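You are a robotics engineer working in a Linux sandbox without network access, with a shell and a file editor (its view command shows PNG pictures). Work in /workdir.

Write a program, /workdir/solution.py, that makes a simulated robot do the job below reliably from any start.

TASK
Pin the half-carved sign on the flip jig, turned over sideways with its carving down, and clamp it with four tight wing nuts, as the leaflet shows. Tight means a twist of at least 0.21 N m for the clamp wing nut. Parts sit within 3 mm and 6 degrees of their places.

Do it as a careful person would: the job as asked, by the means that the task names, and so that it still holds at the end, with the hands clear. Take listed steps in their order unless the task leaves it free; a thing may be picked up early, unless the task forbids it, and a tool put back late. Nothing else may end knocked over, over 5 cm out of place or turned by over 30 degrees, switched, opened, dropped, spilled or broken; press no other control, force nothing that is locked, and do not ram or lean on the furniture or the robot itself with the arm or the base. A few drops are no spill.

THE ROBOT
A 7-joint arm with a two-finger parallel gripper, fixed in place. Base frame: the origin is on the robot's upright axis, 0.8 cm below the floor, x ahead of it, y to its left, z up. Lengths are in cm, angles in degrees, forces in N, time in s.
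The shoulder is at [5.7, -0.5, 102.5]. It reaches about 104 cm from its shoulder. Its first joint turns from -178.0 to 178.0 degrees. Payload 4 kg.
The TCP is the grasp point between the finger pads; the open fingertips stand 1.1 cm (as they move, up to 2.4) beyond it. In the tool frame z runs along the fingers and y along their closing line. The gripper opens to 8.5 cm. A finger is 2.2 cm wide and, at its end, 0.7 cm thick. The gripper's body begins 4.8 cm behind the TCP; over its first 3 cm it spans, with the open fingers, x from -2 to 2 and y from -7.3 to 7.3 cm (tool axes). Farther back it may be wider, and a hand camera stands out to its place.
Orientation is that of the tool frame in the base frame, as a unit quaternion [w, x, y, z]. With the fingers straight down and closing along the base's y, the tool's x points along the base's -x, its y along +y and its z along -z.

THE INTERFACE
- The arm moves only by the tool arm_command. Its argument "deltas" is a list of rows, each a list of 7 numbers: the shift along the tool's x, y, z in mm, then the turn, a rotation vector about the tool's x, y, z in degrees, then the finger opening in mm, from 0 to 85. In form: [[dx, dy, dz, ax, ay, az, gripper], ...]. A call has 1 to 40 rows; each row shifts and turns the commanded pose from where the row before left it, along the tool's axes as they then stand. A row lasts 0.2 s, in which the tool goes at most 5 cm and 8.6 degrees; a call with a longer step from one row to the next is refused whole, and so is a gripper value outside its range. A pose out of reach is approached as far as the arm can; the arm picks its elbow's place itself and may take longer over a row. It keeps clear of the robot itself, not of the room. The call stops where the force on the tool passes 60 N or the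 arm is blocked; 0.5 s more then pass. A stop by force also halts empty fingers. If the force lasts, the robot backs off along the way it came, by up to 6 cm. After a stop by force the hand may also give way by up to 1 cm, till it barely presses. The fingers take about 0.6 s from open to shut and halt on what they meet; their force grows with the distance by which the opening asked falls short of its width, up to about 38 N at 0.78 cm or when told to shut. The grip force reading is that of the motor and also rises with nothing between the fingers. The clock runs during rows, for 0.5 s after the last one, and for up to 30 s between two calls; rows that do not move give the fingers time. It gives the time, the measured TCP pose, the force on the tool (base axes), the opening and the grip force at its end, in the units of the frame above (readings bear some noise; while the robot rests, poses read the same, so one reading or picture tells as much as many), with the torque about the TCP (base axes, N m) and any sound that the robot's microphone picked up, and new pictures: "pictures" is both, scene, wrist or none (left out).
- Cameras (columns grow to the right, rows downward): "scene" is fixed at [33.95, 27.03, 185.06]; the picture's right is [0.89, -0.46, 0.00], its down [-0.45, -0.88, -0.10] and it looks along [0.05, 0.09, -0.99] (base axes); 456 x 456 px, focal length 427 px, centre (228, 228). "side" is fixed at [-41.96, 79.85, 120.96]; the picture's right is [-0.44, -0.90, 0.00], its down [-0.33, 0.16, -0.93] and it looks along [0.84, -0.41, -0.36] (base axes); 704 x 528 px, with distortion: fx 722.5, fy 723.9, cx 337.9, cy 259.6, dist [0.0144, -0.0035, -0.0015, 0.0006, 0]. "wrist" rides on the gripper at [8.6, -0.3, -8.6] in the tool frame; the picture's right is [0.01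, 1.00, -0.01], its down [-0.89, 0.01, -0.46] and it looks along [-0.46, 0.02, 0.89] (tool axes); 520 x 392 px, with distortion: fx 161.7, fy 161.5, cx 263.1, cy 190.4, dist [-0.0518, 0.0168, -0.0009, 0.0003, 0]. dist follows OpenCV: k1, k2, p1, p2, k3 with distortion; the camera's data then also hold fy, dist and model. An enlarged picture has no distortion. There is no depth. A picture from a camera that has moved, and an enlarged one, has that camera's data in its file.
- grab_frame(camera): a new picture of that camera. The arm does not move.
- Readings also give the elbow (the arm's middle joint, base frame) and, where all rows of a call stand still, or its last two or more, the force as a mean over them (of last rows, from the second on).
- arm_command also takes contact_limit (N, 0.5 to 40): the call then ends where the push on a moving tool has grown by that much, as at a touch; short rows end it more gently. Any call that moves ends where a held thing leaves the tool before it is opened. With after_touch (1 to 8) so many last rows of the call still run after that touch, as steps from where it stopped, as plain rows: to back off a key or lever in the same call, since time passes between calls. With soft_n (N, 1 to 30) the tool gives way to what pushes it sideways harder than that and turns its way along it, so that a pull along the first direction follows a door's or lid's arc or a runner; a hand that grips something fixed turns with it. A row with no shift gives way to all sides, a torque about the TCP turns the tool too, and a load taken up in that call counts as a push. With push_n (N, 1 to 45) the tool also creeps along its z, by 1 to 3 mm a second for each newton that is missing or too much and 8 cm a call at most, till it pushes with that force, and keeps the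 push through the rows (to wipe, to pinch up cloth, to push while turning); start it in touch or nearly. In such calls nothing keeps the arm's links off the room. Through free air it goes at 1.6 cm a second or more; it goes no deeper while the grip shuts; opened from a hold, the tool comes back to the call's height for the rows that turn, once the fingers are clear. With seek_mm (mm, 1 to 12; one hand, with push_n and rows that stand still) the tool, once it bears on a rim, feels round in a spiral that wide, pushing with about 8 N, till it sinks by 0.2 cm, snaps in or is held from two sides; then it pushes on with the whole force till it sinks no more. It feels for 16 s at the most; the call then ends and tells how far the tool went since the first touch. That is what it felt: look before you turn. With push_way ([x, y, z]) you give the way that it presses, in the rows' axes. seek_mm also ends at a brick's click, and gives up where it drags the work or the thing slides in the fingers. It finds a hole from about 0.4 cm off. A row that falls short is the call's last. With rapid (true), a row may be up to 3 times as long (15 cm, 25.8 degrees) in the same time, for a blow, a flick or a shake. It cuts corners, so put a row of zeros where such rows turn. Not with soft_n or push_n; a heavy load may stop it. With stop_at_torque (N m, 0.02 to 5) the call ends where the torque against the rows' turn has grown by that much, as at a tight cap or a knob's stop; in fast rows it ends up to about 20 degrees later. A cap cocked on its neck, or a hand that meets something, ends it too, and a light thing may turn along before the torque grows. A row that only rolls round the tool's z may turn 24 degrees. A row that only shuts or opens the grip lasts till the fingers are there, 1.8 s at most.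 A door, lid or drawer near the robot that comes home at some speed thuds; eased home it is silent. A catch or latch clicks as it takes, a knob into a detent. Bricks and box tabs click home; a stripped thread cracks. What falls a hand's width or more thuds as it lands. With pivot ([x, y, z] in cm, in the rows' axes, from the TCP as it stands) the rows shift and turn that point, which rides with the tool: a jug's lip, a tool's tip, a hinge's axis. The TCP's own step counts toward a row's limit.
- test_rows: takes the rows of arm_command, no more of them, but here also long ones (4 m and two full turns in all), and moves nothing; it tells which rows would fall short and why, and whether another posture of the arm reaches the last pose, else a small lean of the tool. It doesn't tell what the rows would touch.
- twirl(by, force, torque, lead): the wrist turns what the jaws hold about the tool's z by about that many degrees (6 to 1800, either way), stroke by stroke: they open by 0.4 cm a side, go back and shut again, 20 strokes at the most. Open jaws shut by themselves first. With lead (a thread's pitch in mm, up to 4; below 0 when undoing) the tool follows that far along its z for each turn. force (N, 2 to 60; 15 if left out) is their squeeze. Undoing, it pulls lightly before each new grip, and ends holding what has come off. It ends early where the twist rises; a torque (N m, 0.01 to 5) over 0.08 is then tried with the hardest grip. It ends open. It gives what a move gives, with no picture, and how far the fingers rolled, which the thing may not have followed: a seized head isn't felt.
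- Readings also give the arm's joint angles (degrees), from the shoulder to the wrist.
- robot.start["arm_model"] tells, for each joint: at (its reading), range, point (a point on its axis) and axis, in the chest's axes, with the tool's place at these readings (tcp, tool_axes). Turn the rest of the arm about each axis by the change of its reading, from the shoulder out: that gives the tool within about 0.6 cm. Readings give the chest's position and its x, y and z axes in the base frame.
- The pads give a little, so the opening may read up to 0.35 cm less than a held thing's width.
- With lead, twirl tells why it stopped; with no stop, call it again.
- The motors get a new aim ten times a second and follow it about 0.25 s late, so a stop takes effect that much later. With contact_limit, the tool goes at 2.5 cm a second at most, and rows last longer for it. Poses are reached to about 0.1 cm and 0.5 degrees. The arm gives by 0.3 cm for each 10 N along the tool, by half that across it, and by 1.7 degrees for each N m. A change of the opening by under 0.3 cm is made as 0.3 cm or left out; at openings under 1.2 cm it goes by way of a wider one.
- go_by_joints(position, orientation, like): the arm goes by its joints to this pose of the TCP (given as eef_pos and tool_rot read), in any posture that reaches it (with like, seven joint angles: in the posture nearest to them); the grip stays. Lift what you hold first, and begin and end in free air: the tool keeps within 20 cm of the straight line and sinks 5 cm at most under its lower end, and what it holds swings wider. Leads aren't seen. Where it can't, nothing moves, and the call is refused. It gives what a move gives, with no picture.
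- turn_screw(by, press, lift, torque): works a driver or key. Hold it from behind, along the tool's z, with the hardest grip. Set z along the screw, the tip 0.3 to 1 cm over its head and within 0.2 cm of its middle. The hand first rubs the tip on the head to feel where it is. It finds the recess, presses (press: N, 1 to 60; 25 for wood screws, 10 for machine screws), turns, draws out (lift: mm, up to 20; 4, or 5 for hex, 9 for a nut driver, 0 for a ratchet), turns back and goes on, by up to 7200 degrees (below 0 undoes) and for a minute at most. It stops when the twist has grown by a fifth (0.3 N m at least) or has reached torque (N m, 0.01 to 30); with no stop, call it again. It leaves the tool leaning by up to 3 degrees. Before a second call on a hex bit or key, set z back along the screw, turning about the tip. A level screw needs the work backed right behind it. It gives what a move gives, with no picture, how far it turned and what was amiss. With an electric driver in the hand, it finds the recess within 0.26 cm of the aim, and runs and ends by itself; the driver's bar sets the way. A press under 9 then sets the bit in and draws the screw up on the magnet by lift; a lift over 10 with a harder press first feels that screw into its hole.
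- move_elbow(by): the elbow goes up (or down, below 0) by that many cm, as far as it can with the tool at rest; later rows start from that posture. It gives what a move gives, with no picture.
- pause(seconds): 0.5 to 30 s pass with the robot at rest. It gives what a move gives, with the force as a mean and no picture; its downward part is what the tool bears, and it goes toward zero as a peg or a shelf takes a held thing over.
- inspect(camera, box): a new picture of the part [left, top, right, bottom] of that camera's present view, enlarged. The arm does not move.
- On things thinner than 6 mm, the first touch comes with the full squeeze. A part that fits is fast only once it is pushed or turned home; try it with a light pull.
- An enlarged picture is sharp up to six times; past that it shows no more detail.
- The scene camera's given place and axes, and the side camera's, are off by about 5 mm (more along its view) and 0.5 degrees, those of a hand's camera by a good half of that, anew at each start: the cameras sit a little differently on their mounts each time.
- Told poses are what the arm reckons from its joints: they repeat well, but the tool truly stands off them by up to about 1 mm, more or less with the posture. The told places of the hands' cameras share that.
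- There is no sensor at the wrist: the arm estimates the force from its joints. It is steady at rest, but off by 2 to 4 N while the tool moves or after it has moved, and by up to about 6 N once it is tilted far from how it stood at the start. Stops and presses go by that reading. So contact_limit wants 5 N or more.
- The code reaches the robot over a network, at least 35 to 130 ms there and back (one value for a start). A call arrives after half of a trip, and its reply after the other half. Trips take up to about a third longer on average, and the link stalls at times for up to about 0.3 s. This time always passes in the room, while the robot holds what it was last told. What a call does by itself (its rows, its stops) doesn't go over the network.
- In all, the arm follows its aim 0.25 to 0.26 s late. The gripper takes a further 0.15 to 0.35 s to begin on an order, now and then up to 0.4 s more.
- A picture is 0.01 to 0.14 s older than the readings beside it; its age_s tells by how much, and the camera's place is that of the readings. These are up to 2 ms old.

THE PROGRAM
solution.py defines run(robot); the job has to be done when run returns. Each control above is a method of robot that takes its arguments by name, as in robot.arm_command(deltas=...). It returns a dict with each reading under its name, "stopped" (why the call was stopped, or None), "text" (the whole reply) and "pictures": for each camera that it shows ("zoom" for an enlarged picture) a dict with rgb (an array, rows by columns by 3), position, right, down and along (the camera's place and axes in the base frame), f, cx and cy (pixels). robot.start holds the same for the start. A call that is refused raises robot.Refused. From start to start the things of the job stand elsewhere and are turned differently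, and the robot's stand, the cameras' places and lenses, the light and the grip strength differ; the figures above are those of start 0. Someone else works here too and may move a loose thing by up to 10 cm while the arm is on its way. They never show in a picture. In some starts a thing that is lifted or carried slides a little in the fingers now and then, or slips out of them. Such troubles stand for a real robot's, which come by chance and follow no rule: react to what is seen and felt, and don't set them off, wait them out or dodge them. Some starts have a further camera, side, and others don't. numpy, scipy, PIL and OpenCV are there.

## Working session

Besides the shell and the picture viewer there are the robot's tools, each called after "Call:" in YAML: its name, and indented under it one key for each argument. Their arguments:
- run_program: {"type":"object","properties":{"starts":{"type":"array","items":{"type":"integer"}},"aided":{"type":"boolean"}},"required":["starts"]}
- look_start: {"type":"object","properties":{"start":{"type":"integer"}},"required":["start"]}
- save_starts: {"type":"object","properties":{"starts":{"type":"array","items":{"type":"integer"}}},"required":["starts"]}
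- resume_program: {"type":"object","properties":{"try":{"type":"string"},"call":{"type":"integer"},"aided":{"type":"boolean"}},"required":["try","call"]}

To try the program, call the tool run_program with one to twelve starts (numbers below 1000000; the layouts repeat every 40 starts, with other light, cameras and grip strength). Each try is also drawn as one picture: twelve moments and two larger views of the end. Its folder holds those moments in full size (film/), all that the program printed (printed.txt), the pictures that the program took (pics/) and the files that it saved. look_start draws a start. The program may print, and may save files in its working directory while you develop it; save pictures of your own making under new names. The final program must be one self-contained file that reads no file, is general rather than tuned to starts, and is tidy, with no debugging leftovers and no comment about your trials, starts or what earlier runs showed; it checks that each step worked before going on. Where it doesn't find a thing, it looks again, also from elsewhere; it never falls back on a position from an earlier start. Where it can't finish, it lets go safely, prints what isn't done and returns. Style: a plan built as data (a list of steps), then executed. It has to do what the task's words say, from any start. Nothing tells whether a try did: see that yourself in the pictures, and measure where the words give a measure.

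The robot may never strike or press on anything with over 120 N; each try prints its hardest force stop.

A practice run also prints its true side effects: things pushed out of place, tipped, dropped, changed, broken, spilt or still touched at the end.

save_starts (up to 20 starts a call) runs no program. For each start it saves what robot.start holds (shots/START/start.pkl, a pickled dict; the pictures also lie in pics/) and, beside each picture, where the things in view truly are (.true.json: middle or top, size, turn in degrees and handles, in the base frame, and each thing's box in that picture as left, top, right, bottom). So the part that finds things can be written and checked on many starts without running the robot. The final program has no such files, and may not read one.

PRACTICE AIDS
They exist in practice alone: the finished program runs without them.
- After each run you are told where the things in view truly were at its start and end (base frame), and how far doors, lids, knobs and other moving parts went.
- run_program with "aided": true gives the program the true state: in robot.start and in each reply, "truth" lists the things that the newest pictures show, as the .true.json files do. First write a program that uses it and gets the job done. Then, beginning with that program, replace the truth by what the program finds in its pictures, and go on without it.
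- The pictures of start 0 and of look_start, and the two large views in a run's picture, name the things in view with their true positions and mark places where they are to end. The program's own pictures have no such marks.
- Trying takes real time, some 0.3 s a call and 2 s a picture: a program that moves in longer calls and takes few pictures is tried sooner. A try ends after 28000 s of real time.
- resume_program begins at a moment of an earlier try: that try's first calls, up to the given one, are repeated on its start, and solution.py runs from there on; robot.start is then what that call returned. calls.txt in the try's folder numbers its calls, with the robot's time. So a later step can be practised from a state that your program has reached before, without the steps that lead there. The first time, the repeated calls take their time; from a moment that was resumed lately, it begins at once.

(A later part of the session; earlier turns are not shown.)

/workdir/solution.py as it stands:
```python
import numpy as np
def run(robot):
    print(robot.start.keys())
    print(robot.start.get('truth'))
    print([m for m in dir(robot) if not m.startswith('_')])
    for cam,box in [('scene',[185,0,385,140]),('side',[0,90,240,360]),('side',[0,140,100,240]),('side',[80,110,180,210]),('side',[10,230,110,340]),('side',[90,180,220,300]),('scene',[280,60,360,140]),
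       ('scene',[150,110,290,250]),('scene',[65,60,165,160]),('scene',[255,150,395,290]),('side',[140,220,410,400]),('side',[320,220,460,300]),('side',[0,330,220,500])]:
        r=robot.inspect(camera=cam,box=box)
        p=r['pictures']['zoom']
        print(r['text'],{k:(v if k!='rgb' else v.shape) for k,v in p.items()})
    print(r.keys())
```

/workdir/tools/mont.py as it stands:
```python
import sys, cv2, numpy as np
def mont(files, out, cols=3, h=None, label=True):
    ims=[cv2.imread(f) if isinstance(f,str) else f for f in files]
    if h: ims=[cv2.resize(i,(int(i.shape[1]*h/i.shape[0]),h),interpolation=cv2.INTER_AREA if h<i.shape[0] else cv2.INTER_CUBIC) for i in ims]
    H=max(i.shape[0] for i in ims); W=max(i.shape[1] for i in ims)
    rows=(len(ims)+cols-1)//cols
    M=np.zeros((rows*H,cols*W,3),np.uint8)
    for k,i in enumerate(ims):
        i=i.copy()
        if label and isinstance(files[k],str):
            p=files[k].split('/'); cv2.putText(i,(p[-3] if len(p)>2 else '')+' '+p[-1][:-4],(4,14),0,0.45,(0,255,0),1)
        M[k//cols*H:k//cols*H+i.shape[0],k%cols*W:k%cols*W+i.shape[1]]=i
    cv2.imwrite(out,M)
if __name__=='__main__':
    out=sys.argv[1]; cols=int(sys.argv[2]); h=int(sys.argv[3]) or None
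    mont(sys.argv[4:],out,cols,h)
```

```bash
cd /workdir; mkdir -p exp; cat > exp/lib0.py <<'E'
import numpy as np, cv2, time, pickle
from scipy.spatial.transform import Rotation as Rot
np.set_printoptions(precision=3, suppress=True, linewidth=200)
UP=np.array([0,0,1.])
def unit(v): v=np.asarray(v,float); return v/np.linalg.norm(v)
def heading(a): a=np.radians(a); return np.array([np.cos(a),np.sin(a),0])
def turn(axis,deg): return Rot.from_rotvec(unit(axis)*np.radians(deg)).as_matrix()
def hand_down(a):
    x=heading(a); return np.column_stack([x,np.cross(-UP,x),-UP])
def qmat(q): return Rot.from_quat([q[1],q[2],q[3],q[0]]).as_matrix()
class Arm:
    def __init__(s,robot):
        s.r=robot; s.take(robot.start); s.cp=s.p.copy(); s.cR=s.R.copy(); s.grip=min(85,robot.start['width']*10)
    def take(s,r):
        s.last=r
        if 'eef_pos' in r:
            s.p=np.array(r['eef_pos']); s.R=qmat(r['tool_rot']); s.q=np.array(r['joint angles'])
        if r.get('truth'): s.truth=r['truth']
        return r
    def sync(s): s.cp=s.p.copy(); s.cR=s.R.copy()
    def rows(s,p0,R0,p,R,grip,step=4.0,ang=8.0):
        rv=Rot.from_matrix(R0.T@R).as_rotvec()
        n=int(max(1,np.ceil(np.linalg.norm(p-p0)/step),np.ceil(np.degrees(np.linalg.norm(rv))/ang)))
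        out=[]
        for i in range(n):
            Ri=R0@Rot.from_rotvec(rv*i/n).as_matrix()
            out.append([*map(float,Ri.T@(p-p0)/n*10),*map(float,np.degrees(rv)/n),float(grip)])
        return out
    def move(s,p=None,R=None,grip=None,step=4.0,ang=8.0,still=0,log=False,**kw):
        p=s.cp if p is None else np.array(p,float); R=s.cR if R is None else R
        if grip is not None: s.grip=grip
        rows=s.rows(s.cp,s.cR,p,R,s.grip,step,ang)+[[0]*6+[float(s.grip)]]*still
        for i in range(0,len(rows),40):
            r=s.take(s.r.arm_command(deltas=rows[i:i+40],**kw))
            if r['stopped']: break
        if r['stopped']: s.sync()
        else: s.cp=p.copy(); s.cR=R.copy()
        if log or r['stopped']: print('move err',s.p-p,np.degrees(Rot.from_matrix(R.T@s.R).as_rotvec()),'F',r['ft_force'],'w',r['width'],'q',s.q,'stop',r['stopped'])
        return r
    def things(s,name):
        return [t for t in s.truth if t['name']==name]
    def alltruth(s):
        out=[]
        for c in ('scene','wrist','side'):
            try: r=s.r.grab_frame(camera=c)
            except s.r.Refused: continue
            for th in r['truth']:
                if not any(o['name']==th['name'] and o['centre']==th['centre'] for o in out): out.append(th)
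        s.truth=out
        return out
    def zoom(s,cam,P,rad):
        pic=s.r.grab_frame(camera=cam)['pictures'][cam] if cam=='wrist' else s.cams[cam]
        d=np.array(P)-pic['position']; z=d@pic['along']; x=d@pic['right']/z; y=d@pic['down']/z
        k=pic.get('dist',[0,0]); r2=x*x+y*y; g=1+k[0]*r2+k[1]*r2*r2
        u=pic['cx']+pic['f']*x*g; v=pic['cy']+pic['f']*y*g
        H,W=pic['rgb'].shape[:2]; h=max(rad/z*pic['f'],H/12); w=h*W/H
        return s.r.inspect(camera=cam,box=[max(0,u-w),max(0,v-h),min(W,u+w),min(H,v+h)])['pictures']['zoom']
def view_pose(P,az,el,dist):
    """camera looks at P from azimuth az, elevation el"""
    d=heading(az)*np.cos(np.radians(el))+UP*np.sin(np.radians(el))
    R=hand_down(az); R=turn(np.cross(UP,heading(az)),90-el-20)@R
    return np.array(P)+d*dist-R@np.array([8.3,0,-8.5]),R
E
cat exp/lib0.py - > solution.py <<'E'
def run(robot):
    a=Arm(robot); a.cams=robot.start['pictures']; T=a.alltruth()
    print([t for t in T if 'batten' in t['name']])
    t0=time.time()
    c=a.things('toe clamp')[0]; n=a.things('clamp wing nut')[2]; j=a.things('flip jig')[0]; s=a.things('half-carved sign')[0]
    for P,az,el,d,rad in [(c['centre'],200,90,18,5),(c['centre'],246,25,16,4),(c['centre'],156,25,17,4),(n['centre'],200,90,17,2),(n['centre'],147,20,15,2),(n['centre'],237,20,15,2),(j['centre'],221,90,28,16),(np.array(s['centre'])-[0,0,3],230,20,28,8),(np.array(s['centre'])-[0,0,3],280,20,28,8)]:
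        p,R=view_pose(P,az,el,d)
        a.move(a.cp*[1,1,0]+[0,0,100])
        a.move(p*[1,1,0]+[0,0,100],R,grip=30)
        r=a.move(p,R,log=True,still=1)
        t1=time.time()
        z=a.zoom('wrist',P,rad)
        print('cam in tool',a.R.T@(z['position']-a.p),a.R.T@z['along'],z['f'],time.time()-t1,time.time()-t0)
    print(r['text'])
    print(robot.test_rows(deltas=[[0,0,500,0,0,0,30]]))
E
```

```text
(no output)
```

Call:
run_program:
  starts: [0]
  aided: true

```text
start 0: the program ran to its end; ended at 55 s after 49 calls; force stops 0; side effects: none; picture: runs/004_start0/film.png
truly, at the start (base frame, cm): flip jig middle [41.7, 48.5, 79.1], turned -49.0 degrees; half-carved sign middle [27.2, 75.4, 81.0], turned -62.0 degrees; dowel pin middle [48.6, 24.8, 77.4], turned 136.0 degrees; dowel pin middle [53.9, 17.1, 77.4], turned 160.0 degrees; toe clamp middle [47.7, 21.1, 77.6], turned -114.0 degrees; toe clamp middle [70.7, 23.8, 77.6], turned 114.0 degrees; toe clamp middle [77.5, 35.2, 75.8], turned -74.0 degrees; toe clamp middle [67.3, 27.9, 77.6], turned 82.0 degrees; clamp wing nut middle [53.4, 31.6, 77.2], turned 57.0 degrees; clamp wing nut middle [59.8, 28.9, 77.2], turned 58.0 degrees; clamp wing nut middle [61.0, 8.9, 75.5], turned -123.0 degrees; clamp wing nut middle [57.1, 22.5, 77.2], turned -155.0 degrees; clamp board middle [60.1, 27.2, 75.7], turned -55.0 degrees
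truly, at the end (base frame, cm): flip jig middle [41.7, 48.5, 79.1], turned -49.0 degrees; half-carved sign middle [27.2, 75.4, 81.0], turned -62.0 degrees; dowel pin middle [48.6, 24.8, 77.4], turned 136.0 degrees; dowel pin middle [53.9, 17.1, 77.4], turned 160.0 degrees; toe clamp middle [47.7, 21.1, 77.6], turned -114.0 degrees; toe clamp middle [70.7, 23.8, 77.6], turned 114.0 degrees; toe clamp middle [77.5, 35.2, 75.8], turned -74.0 degrees; toe clamp middle [67.3, 27.9, 77.6], turned 82.0 degrees; clamp wing nut middle [53.4, 31.6, 77.2], turned 57.0 degrees; clamp wing nut middle [59.8, 28.9, 77.2], turned 58.0 degrees; clamp wing nut middle [61.0, 8.9, 75.5], turned -123.0 degrees; clamp wing nut middle [57.1, 22.5, 77.2], turned -155.0 degrees; batten board middle [27.5, 73.8, 77.6], turned -44.0 degrees; leaflet middle [69.2, 67.2, 88.1], turned -47.0 degrees; clamp board middle [60.1, 27.2, 75.7], turned -55.0 degrees
 [280.0, -110.0]
chest position: [-0.0, -0.0, 102.48]
chest axes: [[1.0, 0.0, 0.0], [0.0, 1.0, 0.0], [0.0, 0.0, 1.0]]
{'stopped': None, 'text': 'would fall short: row 1 (row 1: joint 4 at its end (1 is at the shoulder); short by 5.7 cm and 0.0 degrees; no clear posture reaches the last pose from here)', 'would fall short': 'row 1 (row 1: joint 4 at its end (1 is at the shoulder); short by 5.7 cm and 0.0 degrees; no clear posture reaches the last pose from here)', 'truth': [{'name': 'flip jig', 'centre': [41.7, 48.5, 79.1], 'size': [20.7, 29.0, 8.6], 'yaw': -49.0, 'tilt': 0, 'foot_top_z': [74.8, 83.5]}, {'name': 'half-carved sign', 'centre': [27.2, 75.4, 81.0], 'size': [16.6, 15.5, 1.2], 'yaw': -62.0, 'tilt': 0, 'foot_top_z': [80.3, 81.6]}, {'name': 'dowel pin', 'centre': [48.6, 24.8, 77.4], 'size': [0.6, 0.6, 4.1], 'yaw': 136.0, 'tilt': 0, 'foot_top_z':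 [75.3, 79.5]}, {'name': 'dowel pin', 'centre': [53.9, 17.1, 77.4], 'size': [0.6, 0.6, 4.1], 'yaw': 160.0, 'tilt': 0, 'foot_top_z': [75.3, 79.5]}, {'name': 'toe clamp', 'centre': [47.7, 21.1, 77.6], 'size': [3.1, 6.8, 2.0], 'yaw': -114.0, 'tilt': 0, 'foot_top_z': [76.6, 78.6]}, {'name': 'toe clamp', 'centre': [70.7, 23.8, 77.6], 'size': [3.1, 6.8, 2.0], 'yaw': 114.0, 'tilt': 0, 'foot_top_z': [76.6, 78.6]}, {'name': 'toe clamp', 'centre': [77.5, 35.2, 75.8], 'size': [3.1, 6.8, 2.0], 'yaw': -74.0, 'tilt': 0, 'foot_top_z': [74.8, 76.8]}, {'name': 'toe clamp', 'centre': [67.3, 27.9, 77.6], 'size': [3.1, 6.8, 2.0], 'yaw': 82.0, 'tilt': 0, 'foot_top_z': [76.6, 78.6]}, {'name': 'clamp wing nut', 'centre': [53.4, 31.6, 77.2], 'size': [3.0, 2.5, 1.3], 'yaw': 57.0, 'tilt': 0, 'foot_top_z': [76.6, 77.9]}, {'name': 'clamp wing nut', 'centre': [59.8, 28.9, 77.2], 'size': [3.0, 2.5, 1.3], 'yaw': 58.0, 'tilt': 0, 'foot_top_z': [76.6, 77.9]}, {'name': 'clamp wing nut', 'centre': [61.0, 8.9, 75.5], 'size': [3.0, 2.5, 1.3], 'yaw': -123.0, 'tilt': 0, 'foot_top_z': [74.8, 76.1]}, {'name': 'clamp wing nut', 'centre': [57.1, 22.5, 77.2], 'size': [3.0, 2.5, 1.3], 'yaw': -155.0, 'tilt': 0, 'foot_top_z': [76.6, 77.9]}, {'name': 'batten board', 'centre': [27.5, 73.8, 77.6], 'size': [12.9, 16.6, 5.5], 'yaw': -44.0, 'tilt': 0, 'foot_top_z': [74.8, 80.3]}, {'name': 'leaflet', 'centre': [69.2, 67.2, 88.1], 'size': [42.0, 19.3, 26.5], 'yaw': -47.0, 'tilt': 0, 'foot_top_z': [74.8, 101.4]}, {'name': 'clamp board', 'centre': [60.1, 27.2, 75.7], 'size': [20.7, 28.0, 1.8], 'yaw': -55.0, 'tilt': 0, 'foot_top_z': [74.8, 76.6]}], 'pictures': {}}
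```

```bash
cd /workdir; cut -c1-260 runs/004_start0/printed.txt; python3 tools/mont.py view/a.png 3 0 runs/004_start0/pics/*zoom.png
```

```text
[]
move err [0.023 0.007 0.006] [-0.037  0.104 -0.002] F [-0.2, 0.6, -0.6] w 2.96 q [  4.8  64.  -53.2  60.7  37.7  92.6 150. ] stop None
cam in tool [ 8.511 -0.313 -8.705] [-0.455  0.018  0.891] 702.2 0.9246652126312256 3.108905553817749
move err [-0.034  0.035  0.04 ] [-0.135 -0.025 -0.189] F [-2.7, -0.6, 1.3] w 2.96 q [-49.   78.9 -85.6 129.3  99.8  36.4 157.9] stop None
cam in tool [ 8.496 -0.302 -8.716] [-0.456  0.019  0.89 ] 782.3 1.0628101825714111 7.2515950202941895
move err [-0.037 -0.045 -0.013] [ 0.046  0.036 -0.037] F [0.1, -1.8, 0.0] w 2.96 q [ 27.1  48.9 -47.7 121.   87.9  78.9  23.4] stop None
cam in tool [ 8.496 -0.28  -8.697] [-0.456  0.016  0.89 ] 831.5 1.0981988906860352 11.902895450592041
move err [-0.037  0.887  0.026] [ 0.762 -5.275  3.572] F [0.0, 0.2, -3.0] w 2.96 q [  0.7  70.7 -44.3  39.8  41.1  94.5 168.8] stop None
cam in tool [ 8.503 -0.28  -8.738] [-0.456  0.016  0.89 ] 958.5 0.9415316581726074 16.65948987007141
move err [ 0.046  1.215 -0.585] [ 0.672 -4.558  4.283] F [-0.5, -0.6, 1.8] w 2.96 q [ 38.4  50.7   0.4 113.6  96.1  51.   15.7] stop None
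cam in tool [ 8.497 -0.292 -8.672] [-0.456  0.019  0.89 ] 959.8 0.9071455001831055 21.473876953125
move err [-0.135  1.246 -0.545] [ 5.301 -3.014 -1.822] F [0.0, 1.2, 3.6] w 2.96 q [-53.2  70.2 -59.1 115.6 154.6   3.7 111.9] stop None
cam in tool [ 8.512 -0.291 -8.688] [-0.456  0.018  0.89 ] 961.1 0.854743480682373 26.348740339279175
move err [ 2.648 -2.65  -1.734] [  2.314 -11.771   2.313] F [-1.7, -1.3, -0.2] w 2.96 q [  54.1   65.3   32.4   16.5  152.3 -108.9   -5.5] stop None
cam in tool [ 8.497 -0.27  -8.718] [-0.456  0.019  0.89 ] 287.0 0.869187593460083 31.341971397399902
move err [10.248 -8.749 -4.181] [ 5.136 12.132  1.138] F [-0.9, -0.5, 1.3] w 2.96 q [104.7  43.9  38.2 109.1 144.1  -3.3  -0.3] stop None
cam in tool [ 8.476 -0.3   -8.717] [-0.455  0.02   0.89 ] 621.3 0.9520153999328613 35.265692472457886
move err [ 9.958 -9.735 -4.681] [-1.229  9.736  8.883] F [-1.0, -1.4, -0.7] w 2.96 q [ 25.9  48.4 -22.4  95.  133.9 -27.5  92.9] stop None
cam in tool [ 8.503 -0.28  -8.667] [-0.459  0.019  0.888] 897.1 0.9198698997497559 39.012264251708984
clock: 55.2
eef_pos: [39.67, 51.42, 83.79]
tool_rot: [-0.188, 0.675, -0.652, -0.29]
ft_force: [-1.0, -1.4, -0.7]
ft_torque: [-0.01, 0.06, 0.02]
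width: 2.96
finger_force: 0.0
joint angles: [25.9, 48.4, -22.4, 95.0, 133.9, -27.5, 92.9]
elbow: [34.4, 13.11, 130.58]
joints allow a turn about the tool's z of: [280.0, -110.0]
chest position: [-0.0, -0.0, 102.48]
chest axes: [[1.0, 0.0, 0.0], [0.0, 1.0, 0.0], [0.0, 0.0, 1.0]]
{'stopped': None, 'text': 'would fall short: row 1 (row 1: joint 4 at its end (1 is at the shoulder); short by 5.7 cm and 0.0 degrees; no clear posture reaches the last pose from here)', 'would fall short': 'row 1 (row 1: joint 4 at its end (1 is at the should
```

View /workdir/view/a.png

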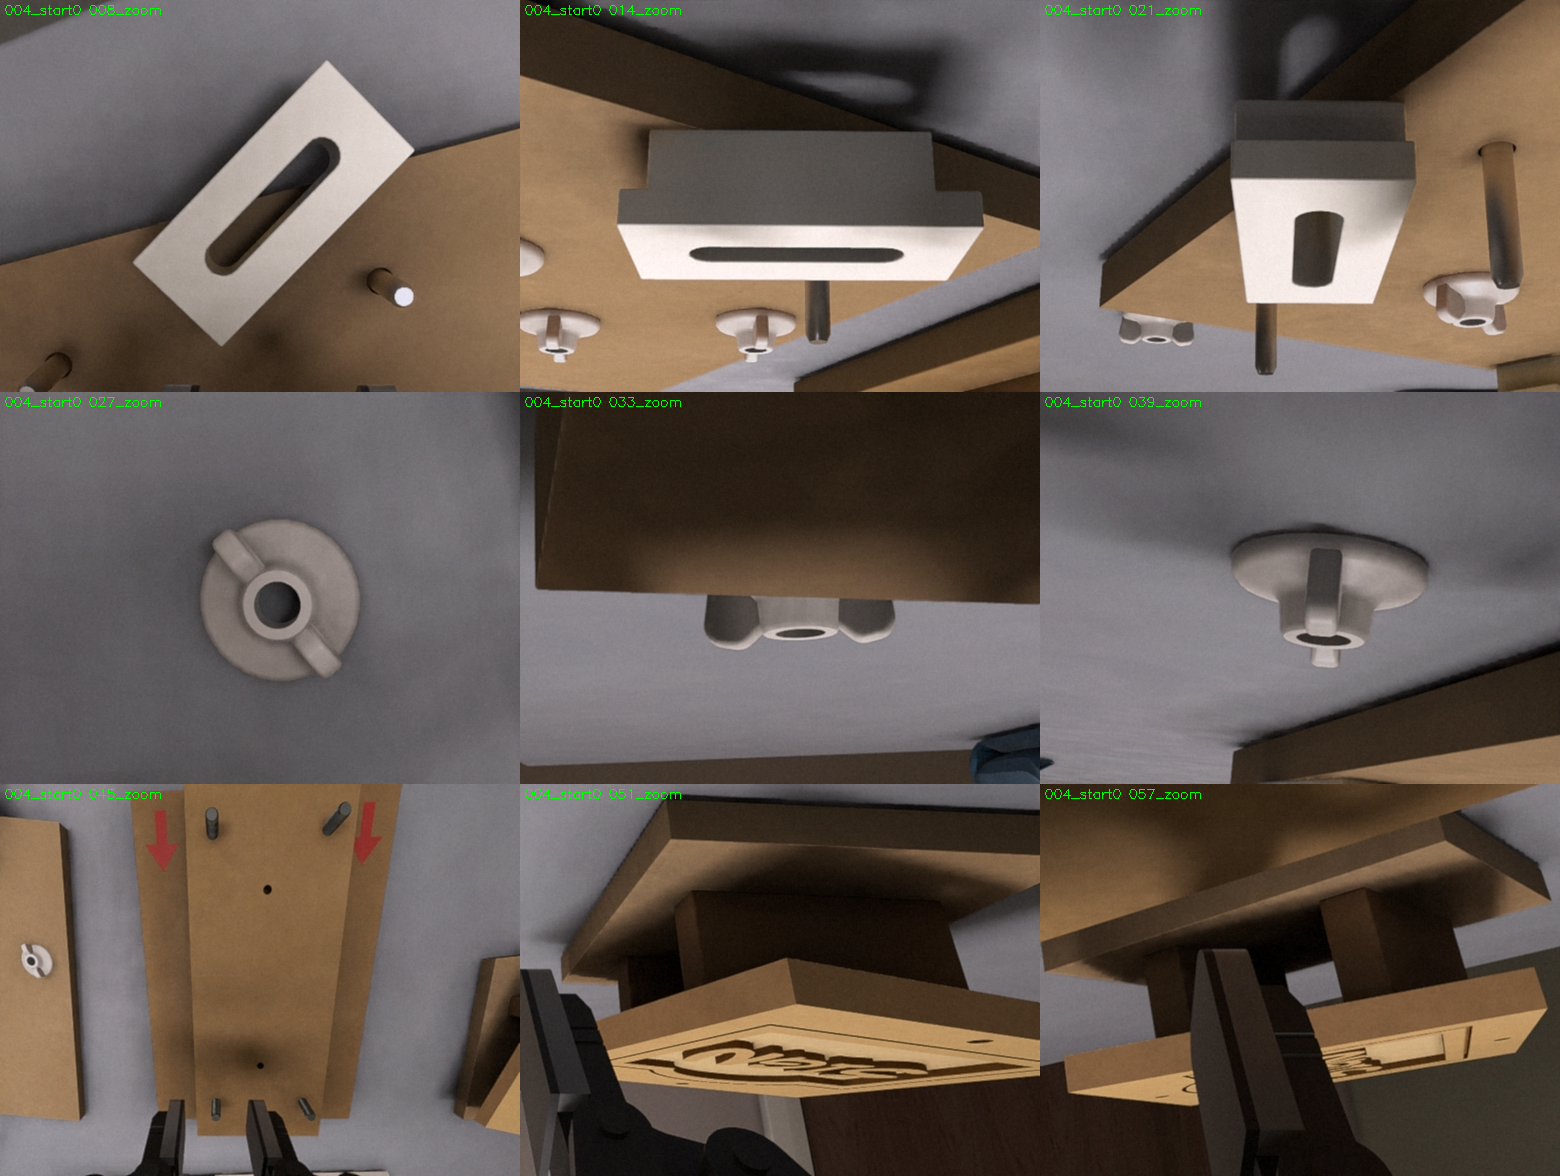

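View /workdir/runs/004_start0/film.png

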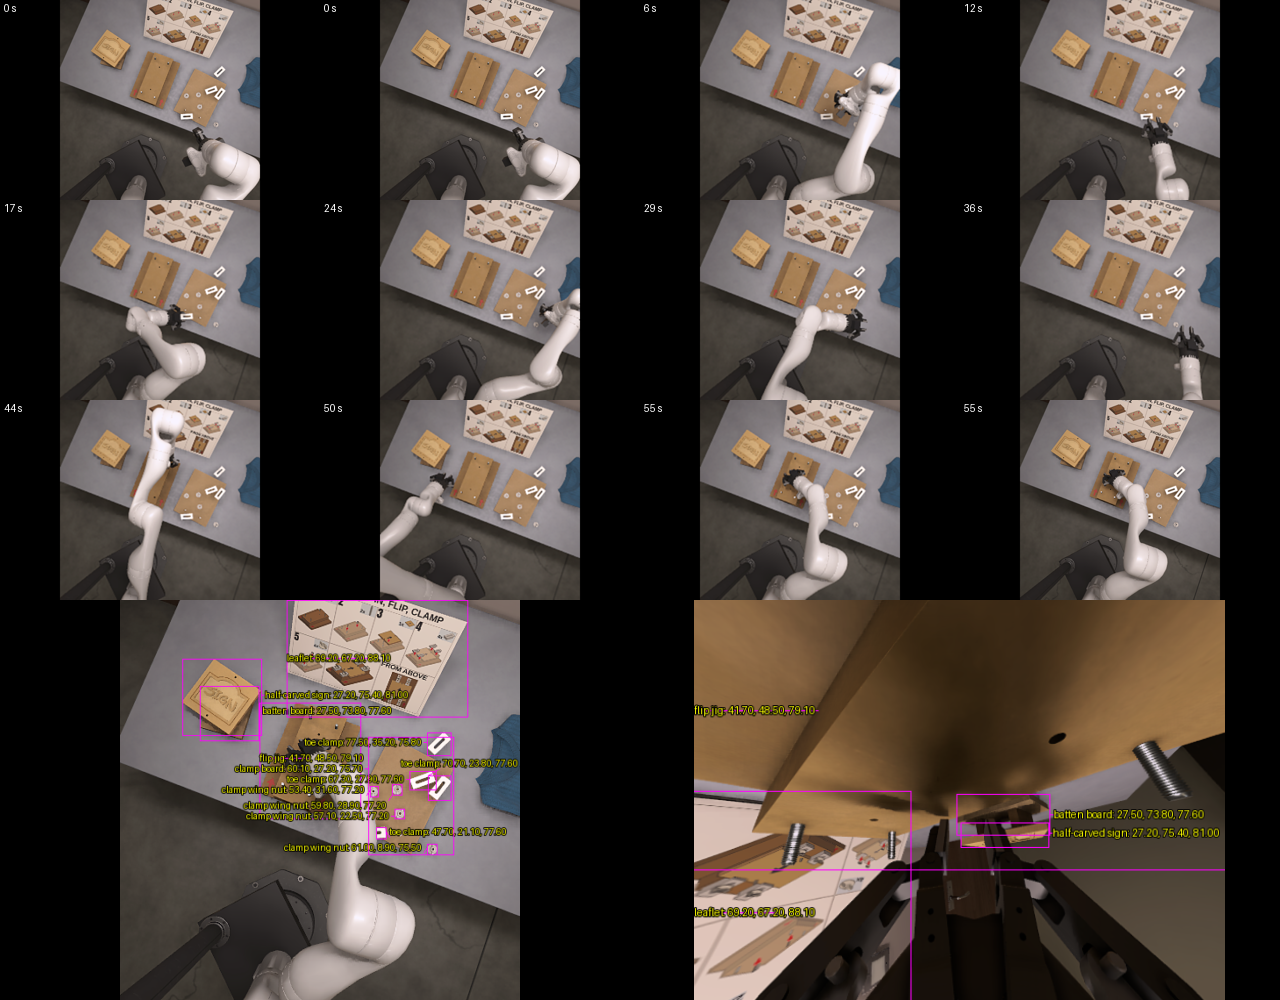

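```bash
cd /workdir; cat exp/lib0.py - > solution.py <<'E'
def run(robot):
    a=Arm(robot); a.cams=robot.start['pictures']; T=a.alltruth()
    L=a.things('leaflet')[0]; c=np.array(L['centre']); ex=heading(L['yaw']); ey=heading(L['yaw']+90)
    for u,h in [(14,7),(0,7),(15,17),(4,17),(-5,17),(-15,7)]:
        P=c+ex*u+ey*(-9.5+h*0.55); P[2]=74.4+h
        p,R=view_pose(P,L['yaw']+270,30,27)
        a.sync(); a.move(p+[0,0,3],R,grip=85); a.sync(); a.move(p+[0,0,3],R,log=True)
        a.zoom('wrist',P,7)
        if u==15: a.zoom('wrist',P+ex*3+UP*3.5+ey*2,3)
    a.move(a.cp+[0,0,10]-ey*15)
    a.sync(); a.move([45,-10,110],hand_down(180))
    for n in ('flip jig','half-carved sign'): a.zoom('scene',a.things(n)[0]['centre'],17 if n=='flip jig' else 12)
    print('.'*3000)
E
```

```text
(no output)
```

Call:
run_program:
  starts: [1]
  aided: true

```text
start 1: the program ran to its end; ended at 26 s after 33 calls; force stops 0; side effects: none; picture: runs/005_start1/film.png
truly, at the start (base frame, cm): flip jig middle [38.2, 37.7, 78.8], turned -49.0 degrees; half-carved sign middle [21.7, 57.2, 80.7], turned -86.0 degrees; dowel pin middle [48.0, 16.3, 77.1], turned 22.0 degrees; dowel pin middle [53.9, 9.0, 77.1], turned 125.0 degrees; toe clamp middle [54.4, 25.6, 77.2], turned 155.0 degrees; toe clamp middle [62.6, 3.5, 75.5], turned 51.0 degrees; toe clamp middle [65.9, 31.3, 77.2], turned 142.0 degrees; toe clamp middle [64.6, 18.3, 77.2], turned 58.0 degrees; clamp wing nut middle [44.1, 17.8, 76.9], turned 55.0 degrees; clamp wing nut middle [57.5, 17.0, 76.9], turned 2.0 degrees; clamp wing nut middle [50.4, 9.4, 76.9], turned 149.0 degrees; clamp wing nut middle [72.3, 7.3, 75.1], turned 4.0 degrees; clamp board middle [59.5, 19.5, 75.3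], turned -51.0 degrees; batten board middle [21.8, 59.8, 77.3], turned -40.0 degrees; leaflet middle [68.2, 52.4, 87.7], turned -47.0 degrees
truly, at the end (base frame, cm): flip jig middle [38.2, 37.7, 78.8], turned -49.0 degrees; half-carved sign middle [21.7, 57.2, 80.7], turned -86.0 degrees; dowel pin middle [48.0, 16.3, 77.1], turned 22.0 degrees; dowel pin middle [53.9, 9.0, 77.1], turned 125.0 degrees; toe clamp middle [54.4, 25.6, 77.2], turned 155.0 degrees; toe clamp middle [62.6, 3.5, 75.5], turned 51.0 degrees; toe clamp middle [65.9, 31.3, 77.2], turned 142.0 degrees; toe clamp middle [64.6, 18.3, 77.2], turned 58.0 degrees; clamp wing nut middle [44.1, 17.8, 76.9], turned 55.0 degrees; clamp wing nut middle [57.5, 17.0, 76.9], turned 2.0 degrees; clamp wing nut middle [50.4, 9.4, 76.9], turned 149.0 degrees; clamp wing nut middle [72.3, 7.3, 75.1], turned 4.0 degrees
............................................................................................................................................................................................................................................................................................................................................................................................................................................................................................................................................................................................................................................................................................................................................................................................................................................................................................................................................................................................................................................................................................................................................................................................................................................................................................................................................................................................................................................................................................................................................................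.......................................................................................................................................................................................................................................................................................................................................................................................................................................................................................................................................................................................................................................................................................................................................................................................................................................................................................................................................................................................................................................
```

```bash
cd /workdir; python3 - <<'E'
import sys,glob,cv2
sys.path.insert(0,'tools')
from mont import mont
f=sorted(glob.glob('runs/005_start1/pics/*zoom.png')); print(f)
mont([cv2.rotate(cv2.imread(x),cv2.ROTATE_180) for x in f[:6]],'view/a.png',3,520)
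E
```

```text
['runs/005_start1/pics/007_zoom.png', 'runs/005_start1/pics/012_zoom.png', 'runs/005_start1/pics/016_zoom.png', 'runs/005_start1/pics/018_zoom.png', 'runs/005_start1/pics/023_zoom.png', 'runs/005_start1/pics/027_zoom.png', 'runs/005_start1/pics/032_zoom.png', 'runs/005_start1/pics/036_zoom.png', 'runs/005_start1/pics/037_zoom.png']
```

View /workdir/view/a.png

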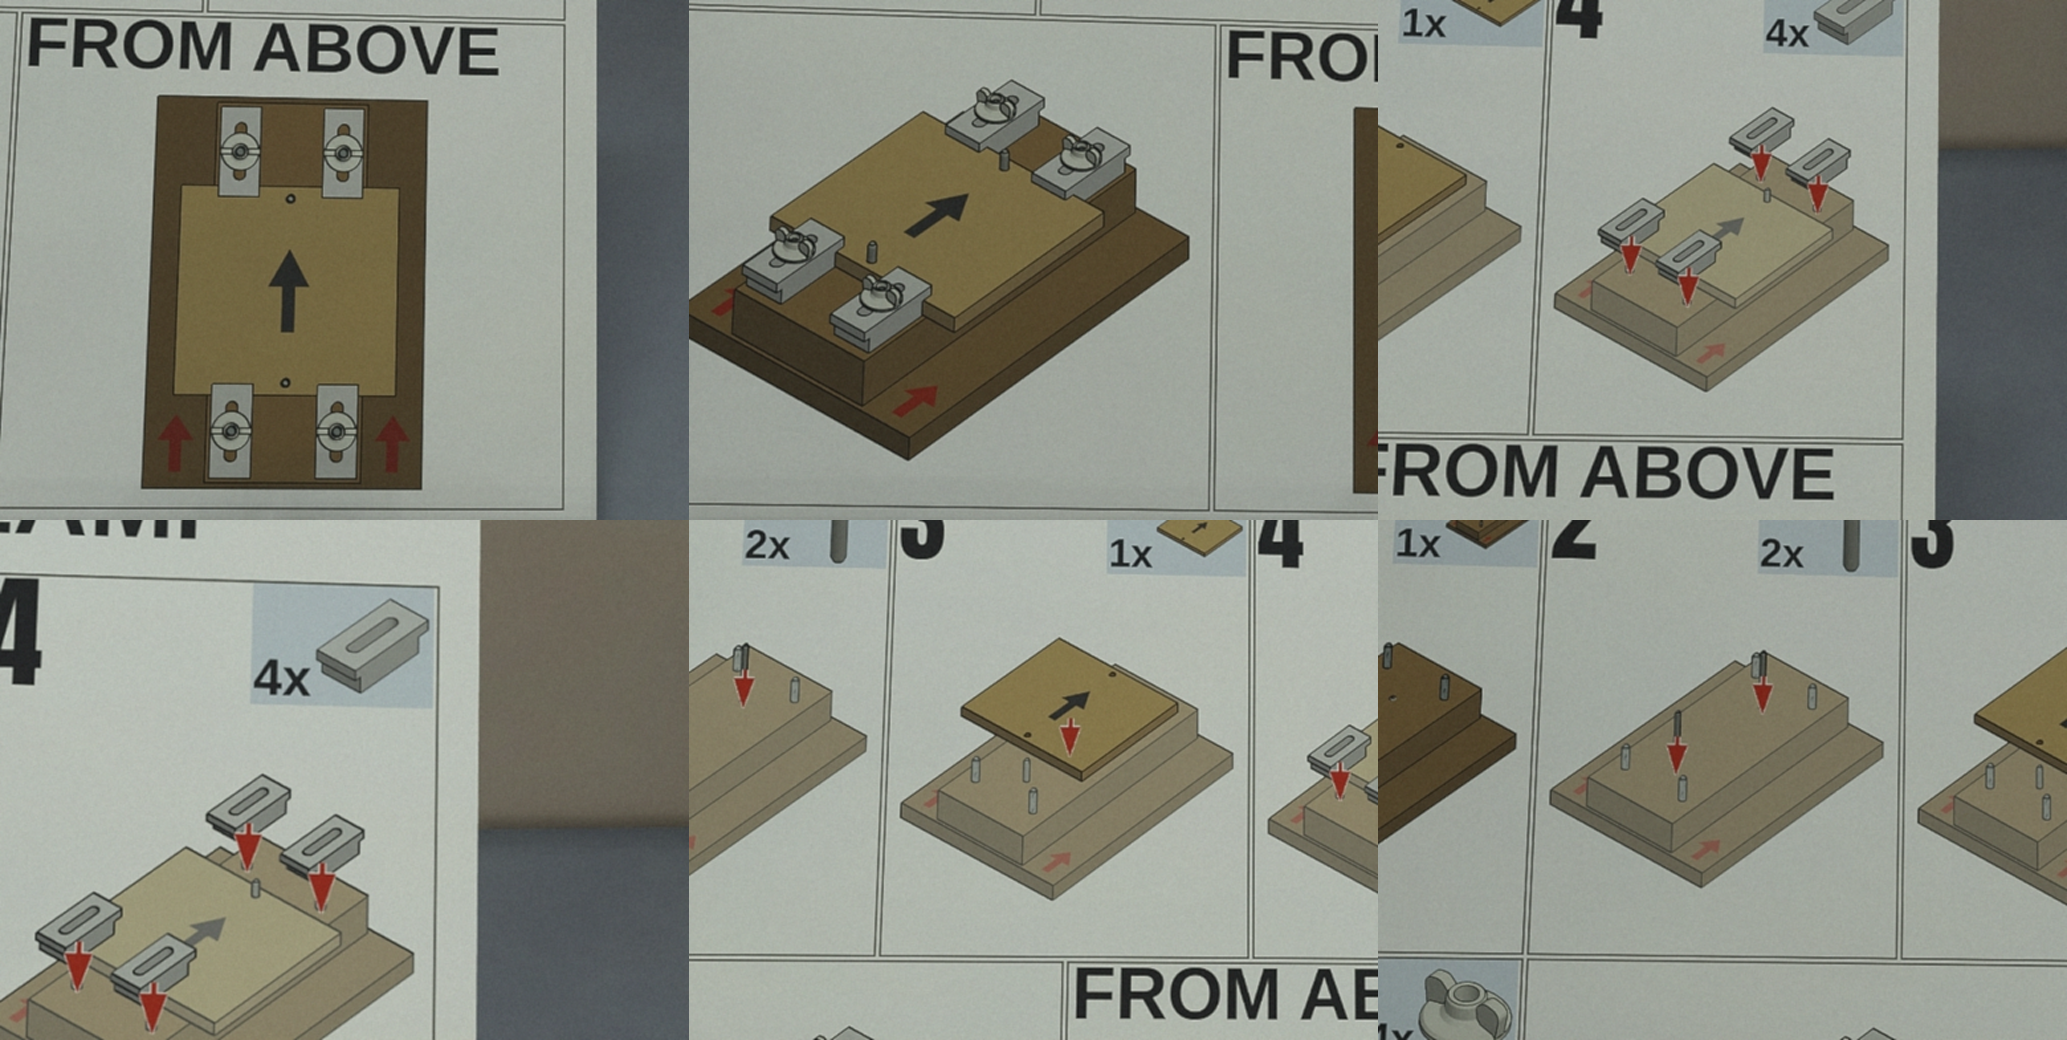

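```bash
cd /workdir; cat > tools/pic.py <<'E'
import json,cv2,numpy as np
def load(path):
    if path.endswith('.png'): path=path[:-4]
    d=json.load(open(path+'.json'))
    for k in ('position','right','down','along'): d[k]=np.array(d[k])
    d['rgb']=cv2.imread(path+'.png')[:,:,::-1].copy()
    return d
def proj(p,P):
    d=np.asarray(P)-p['position']; z=d@p['along']; x=d@p['right']/z; y=d@p['down']/z
    if p.get('dist') is not None:
        k=p['dist']; r2=x*x+y*y; g=1+k[0]*r2+k[1]*r2*r2
        x,y=x*g+2*k[2]*x*y+k[3]*(r2+2*x*x),y*g+k[2]*(r2+2*y*y)+2*k[3]*x*y
    return np.stack([p['cx']-.5+p['f']*x,p['cy']-.5+p.get('fy',p['f'])*y],-1)
def ortho(p,c,ex,ey,w,h,res):
    X,Y=np.meshgrid((np.arange(int(w*res))+.5)/res-w/2,h/2-(np.arange(int(h*res))+.5)/res)
    uv=proj(p,np.array(c)+X[...,None]*ex+Y[...,None]*ey).astype(np.float32)
    return cv2.remap(p['rgb'][:,:,::-1].copy(),uv[...,0],uv[...,1],cv2.INTER_CUBIC)
def grid(im,res,step=1):
    im=im.copy(); H,W=im.shape[:2]
    for i in np.arange(-20,21,step):
        for j in np.arange(-20,21,step):
            cv2.circle(im,(int(W/2+i*res),int(H/2-j*res)),2 if i%5==0 and j%5==0 else 1,(0,255,0) if i%1==0 and j%1==0 else (255,0,0),-1)
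    return im
def hd(a): a=np.radians(a); return np.array([np.cos(a),np.sin(a),0])
E
python3 - <<'E'
import sys,glob,cv2,numpy as np
sys.path.insert(0,'tools')
from mont import mont
from pic import *
im=cv2.rotate(cv2.imread('runs/005_start1/pics/007_zoom.png'),cv2.ROTATE_180)
g=cv2.cvtColor(im,cv2.COLOR_BGR2GRAY)
c=np.float32([[158,95],[428,100],[422,489],[141,488]])*392/520
c=cv2.cornerSubPix(g,c.reshape(-1,1,2).copy(),(4,4),(-1,-1),(3,30,.01)).reshape(-1,2)
r=32
Hm=cv2.getPerspectiveTransform(c,np.float32([[1,1],[21,1],[21,29],[1,29]])*r-.5)
a=grid(cv2.warpPerspective(im,Hm,(22*r,30*r),flags=cv2.INTER_CUBIC),r)
s=1.046
p=load('runs/005_start1/pics/036_zoom'); b=grid(ortho(p,[38.2,37.7,79.9],hd(-49)*s,hd(41)*s,22,30,r),r)
p=load('runs/005_start1/pics/037_zoom'); d=grid(ortho(p,[21.7,57.2,81.3],hd(-86)*s,hd(4)*s,19,18,r),r)
s=1.036
p=load('runs/004_start0/pics/008_zoom'); e=grid(ortho(p,[47.7,21.1,78.6],hd(-24)*s,hd(66)*s,8,4.5,76),76,.5)
mont([a,b,np.vstack([d,e])],'view/a.png',3)
E
```

```text
(no output)
```

View /workdir/view/a.png

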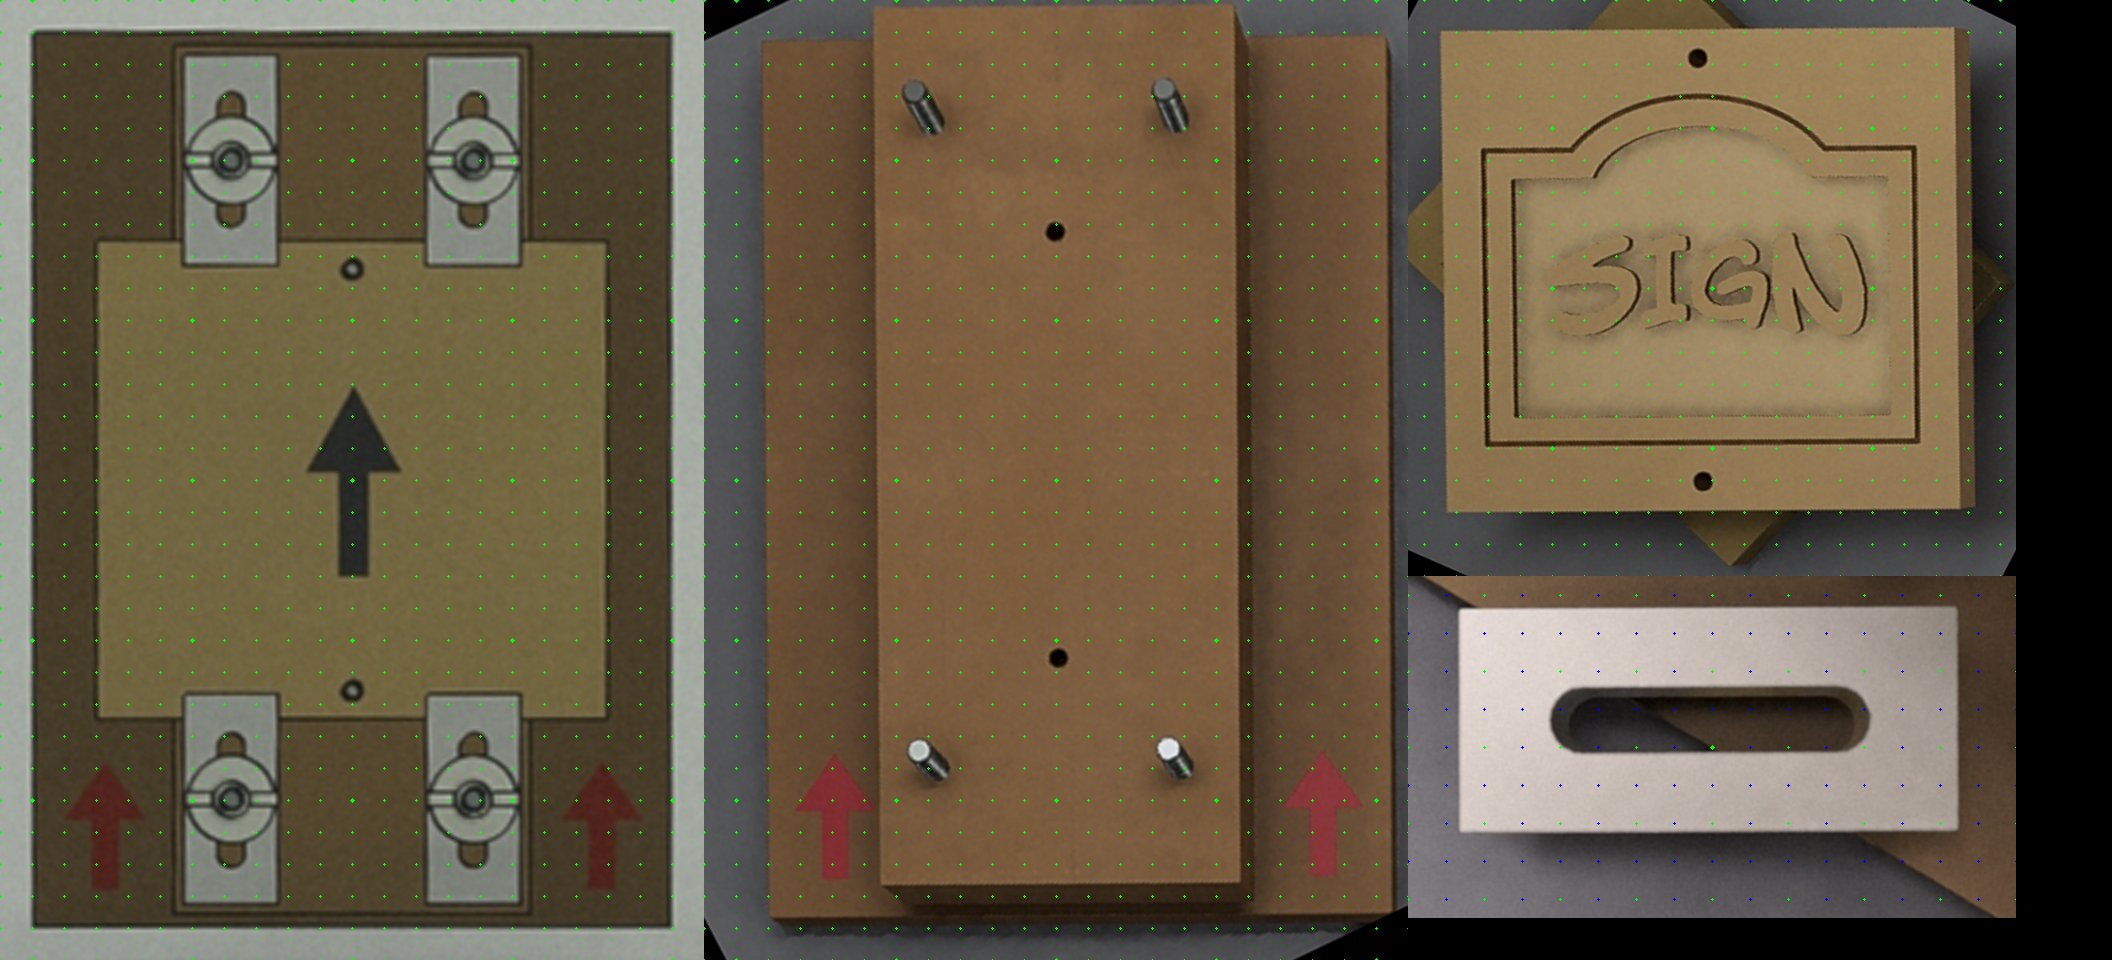

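```bash
cd /workdir; cat >> exp/lib0.py <<'E'
def short(r): return {k:v for k,v in r.items() if k not in('text','truth','pictures','chest position','chest axes','elbow','tool_rot')}
def home(a,p,j7):
    az=np.degrees(np.arctan2(p[1],p[0]-6)); R=hand_down(az+j7); q=Rot.from_matrix(R).as_quat()
    r=a.take(a.r.go_by_joints(position=list(map(float,p)),orientation=[q[3],q[0],q[1],q[2]],like=[az,25,0,80,0,75,j7])); a.sync(); print('home',short(r))
def wrap(x): return (x+180)%360-180
def hd_near(p,yaw,period=180):
    az=np.degrees(np.arctan2(p[1],p[0]-6)); return az+(yaw-az+period/2)%period-period/2
def tip(w):
    return 1.1-4.4+np.sqrt(5.749**2-(3.7-(8.5-w)/2)**2)
E
cat exp/lib0.py - > solution.py <<'E'
def run(robot):
    a=Arm(robot); a.cams=robot.start['pictures']; T=a.alltruth()
    g=lambda n:[t for t in T if t['name']==n]
    J=g('flip jig')[0]; s=J['size'][1]/28; jc=np.array(J['centre']); jc[2]=0; ex=heading(J['yaw']); ey=heading(J['yaw']+90); ztop=J['foot_top_z'][1]
    P=np.array(g('dowel pin')[0]['centre']); P[2]=g('dowel pin')[0]['foot_top_z'][1]
    home(a,P+UP*15,0); R=hand_down(J['yaw']+90)
    a.move(P+UP*5,R,grip=20); a.move(P+UP*(tip(.6)-1.8),log=True); print(short(a.move(grip=0)))
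    print(short(a.move(a.cp+UP*3,step=.5))); a.move(a.cp+UP*8); a.zoom('wrist',a.p-UP*2.5,2.5)
    H=jc-ey*6.6*s; a.move(H+UP*(ztop-3.1*s+5.8),log=True); a.zoom('wrist',a.p-UP*4,2.5)
    print(short(a.move(a.cp-UP*3.5,contact_limit=6,step=.3)))
    r=a.take(robot.arm_command(deltas=[[0]*7]*3,push_n=15,seek_mm=4)); print(short(r)); a.sync()
    a.move(grip=20); a.move(a.cp+UP*6); a.zoom('wrist',H+UP*(ztop-2),2.5); print([t for t in a.alltruth() if t['name'] in('dowel pin','flip jig')])
    C=g('toe clamp')[0]; P=np.array(C['centre']); P[2]=C['foot_top_z'][1]; R=hand_down(hd_near(P,C['yaw']+90))
    a.move(a.cp+UP*5); a.move(P+UP*15,R,grip=50); a.move(P+UP*(tip(3.1)-1.4)); print(short(a.move(grip=0))); a.move(a.cp+UP*12); a.zoom('wrist',a.p-UP*1.5,4)
    H=jc-ey*10*s+ex*3.8*s; R=hand_down(J['yaw']+90); a.move(H+UP*(ztop+8),R); a.move(H+UP*(ztop+3.5),log=True);a.zoom('wrist',a.p-UP*2.5,4)
    print(short(a.move(a.cp-UP*4.5,contact_limit=6,step=.3)))
    if a.p[2]>ztop+1:
        r=a.take(robot.arm_command(deltas=[[0]*7]*3,push_n=10,seek_mm=3)); print(short(r)); a.sync()
    a.move(grip=50); a.move(a.cp+UP*6); a.zoom('wrist',H+UP*(ztop-1),4); print([t for t in a.alltruth() if t['name'] in('toe clamp','flip jig')])
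    C=g('clamp wing nut')[1]; P=np.array(C['centre']); P[2]=C['foot_top_z'][0]; R=hand_down(hd_near(P,C['yaw']+90))
    a.move(a.cp+UP*5); a.move(P+UP*15,R,grip=45); a.move(P+UP*(tip(3.1)+.3)); print(short(a.move(grip=0))); a.move(a.cp+UP*12); a.zoom('wrist',a.p-UP*2,2.5)
    R=hand_down(J['yaw']+90); a.move(H+UP*(ztop+8),R); a.move(H+UP*(ztop+3.2),log=True);a.zoom('wrist',a.p-UP*2.5,2.5)
    print(short(a.move(a.cp-UP*2,contact_limit=5,step=.2)))
    a.zoom('wrist',a.p-UP*2.5,2.5)
    for i in range(4):
        t=time.time(); r=a.take(robot.twirl(by=1800 if i else 360,lead=1.25*s,torque=0.27)); print(short(r),r['text'][:0],time.time()-t)
        a.zoom('wrist',a.p-UP*2.5,4); print([t for t in a.alltruth() if np.linalg.norm((t['centre']-H)[:2])<2 or t['name']=='flip jig'])
        if r['stopped']: break
E
```

```text
(no output)
```

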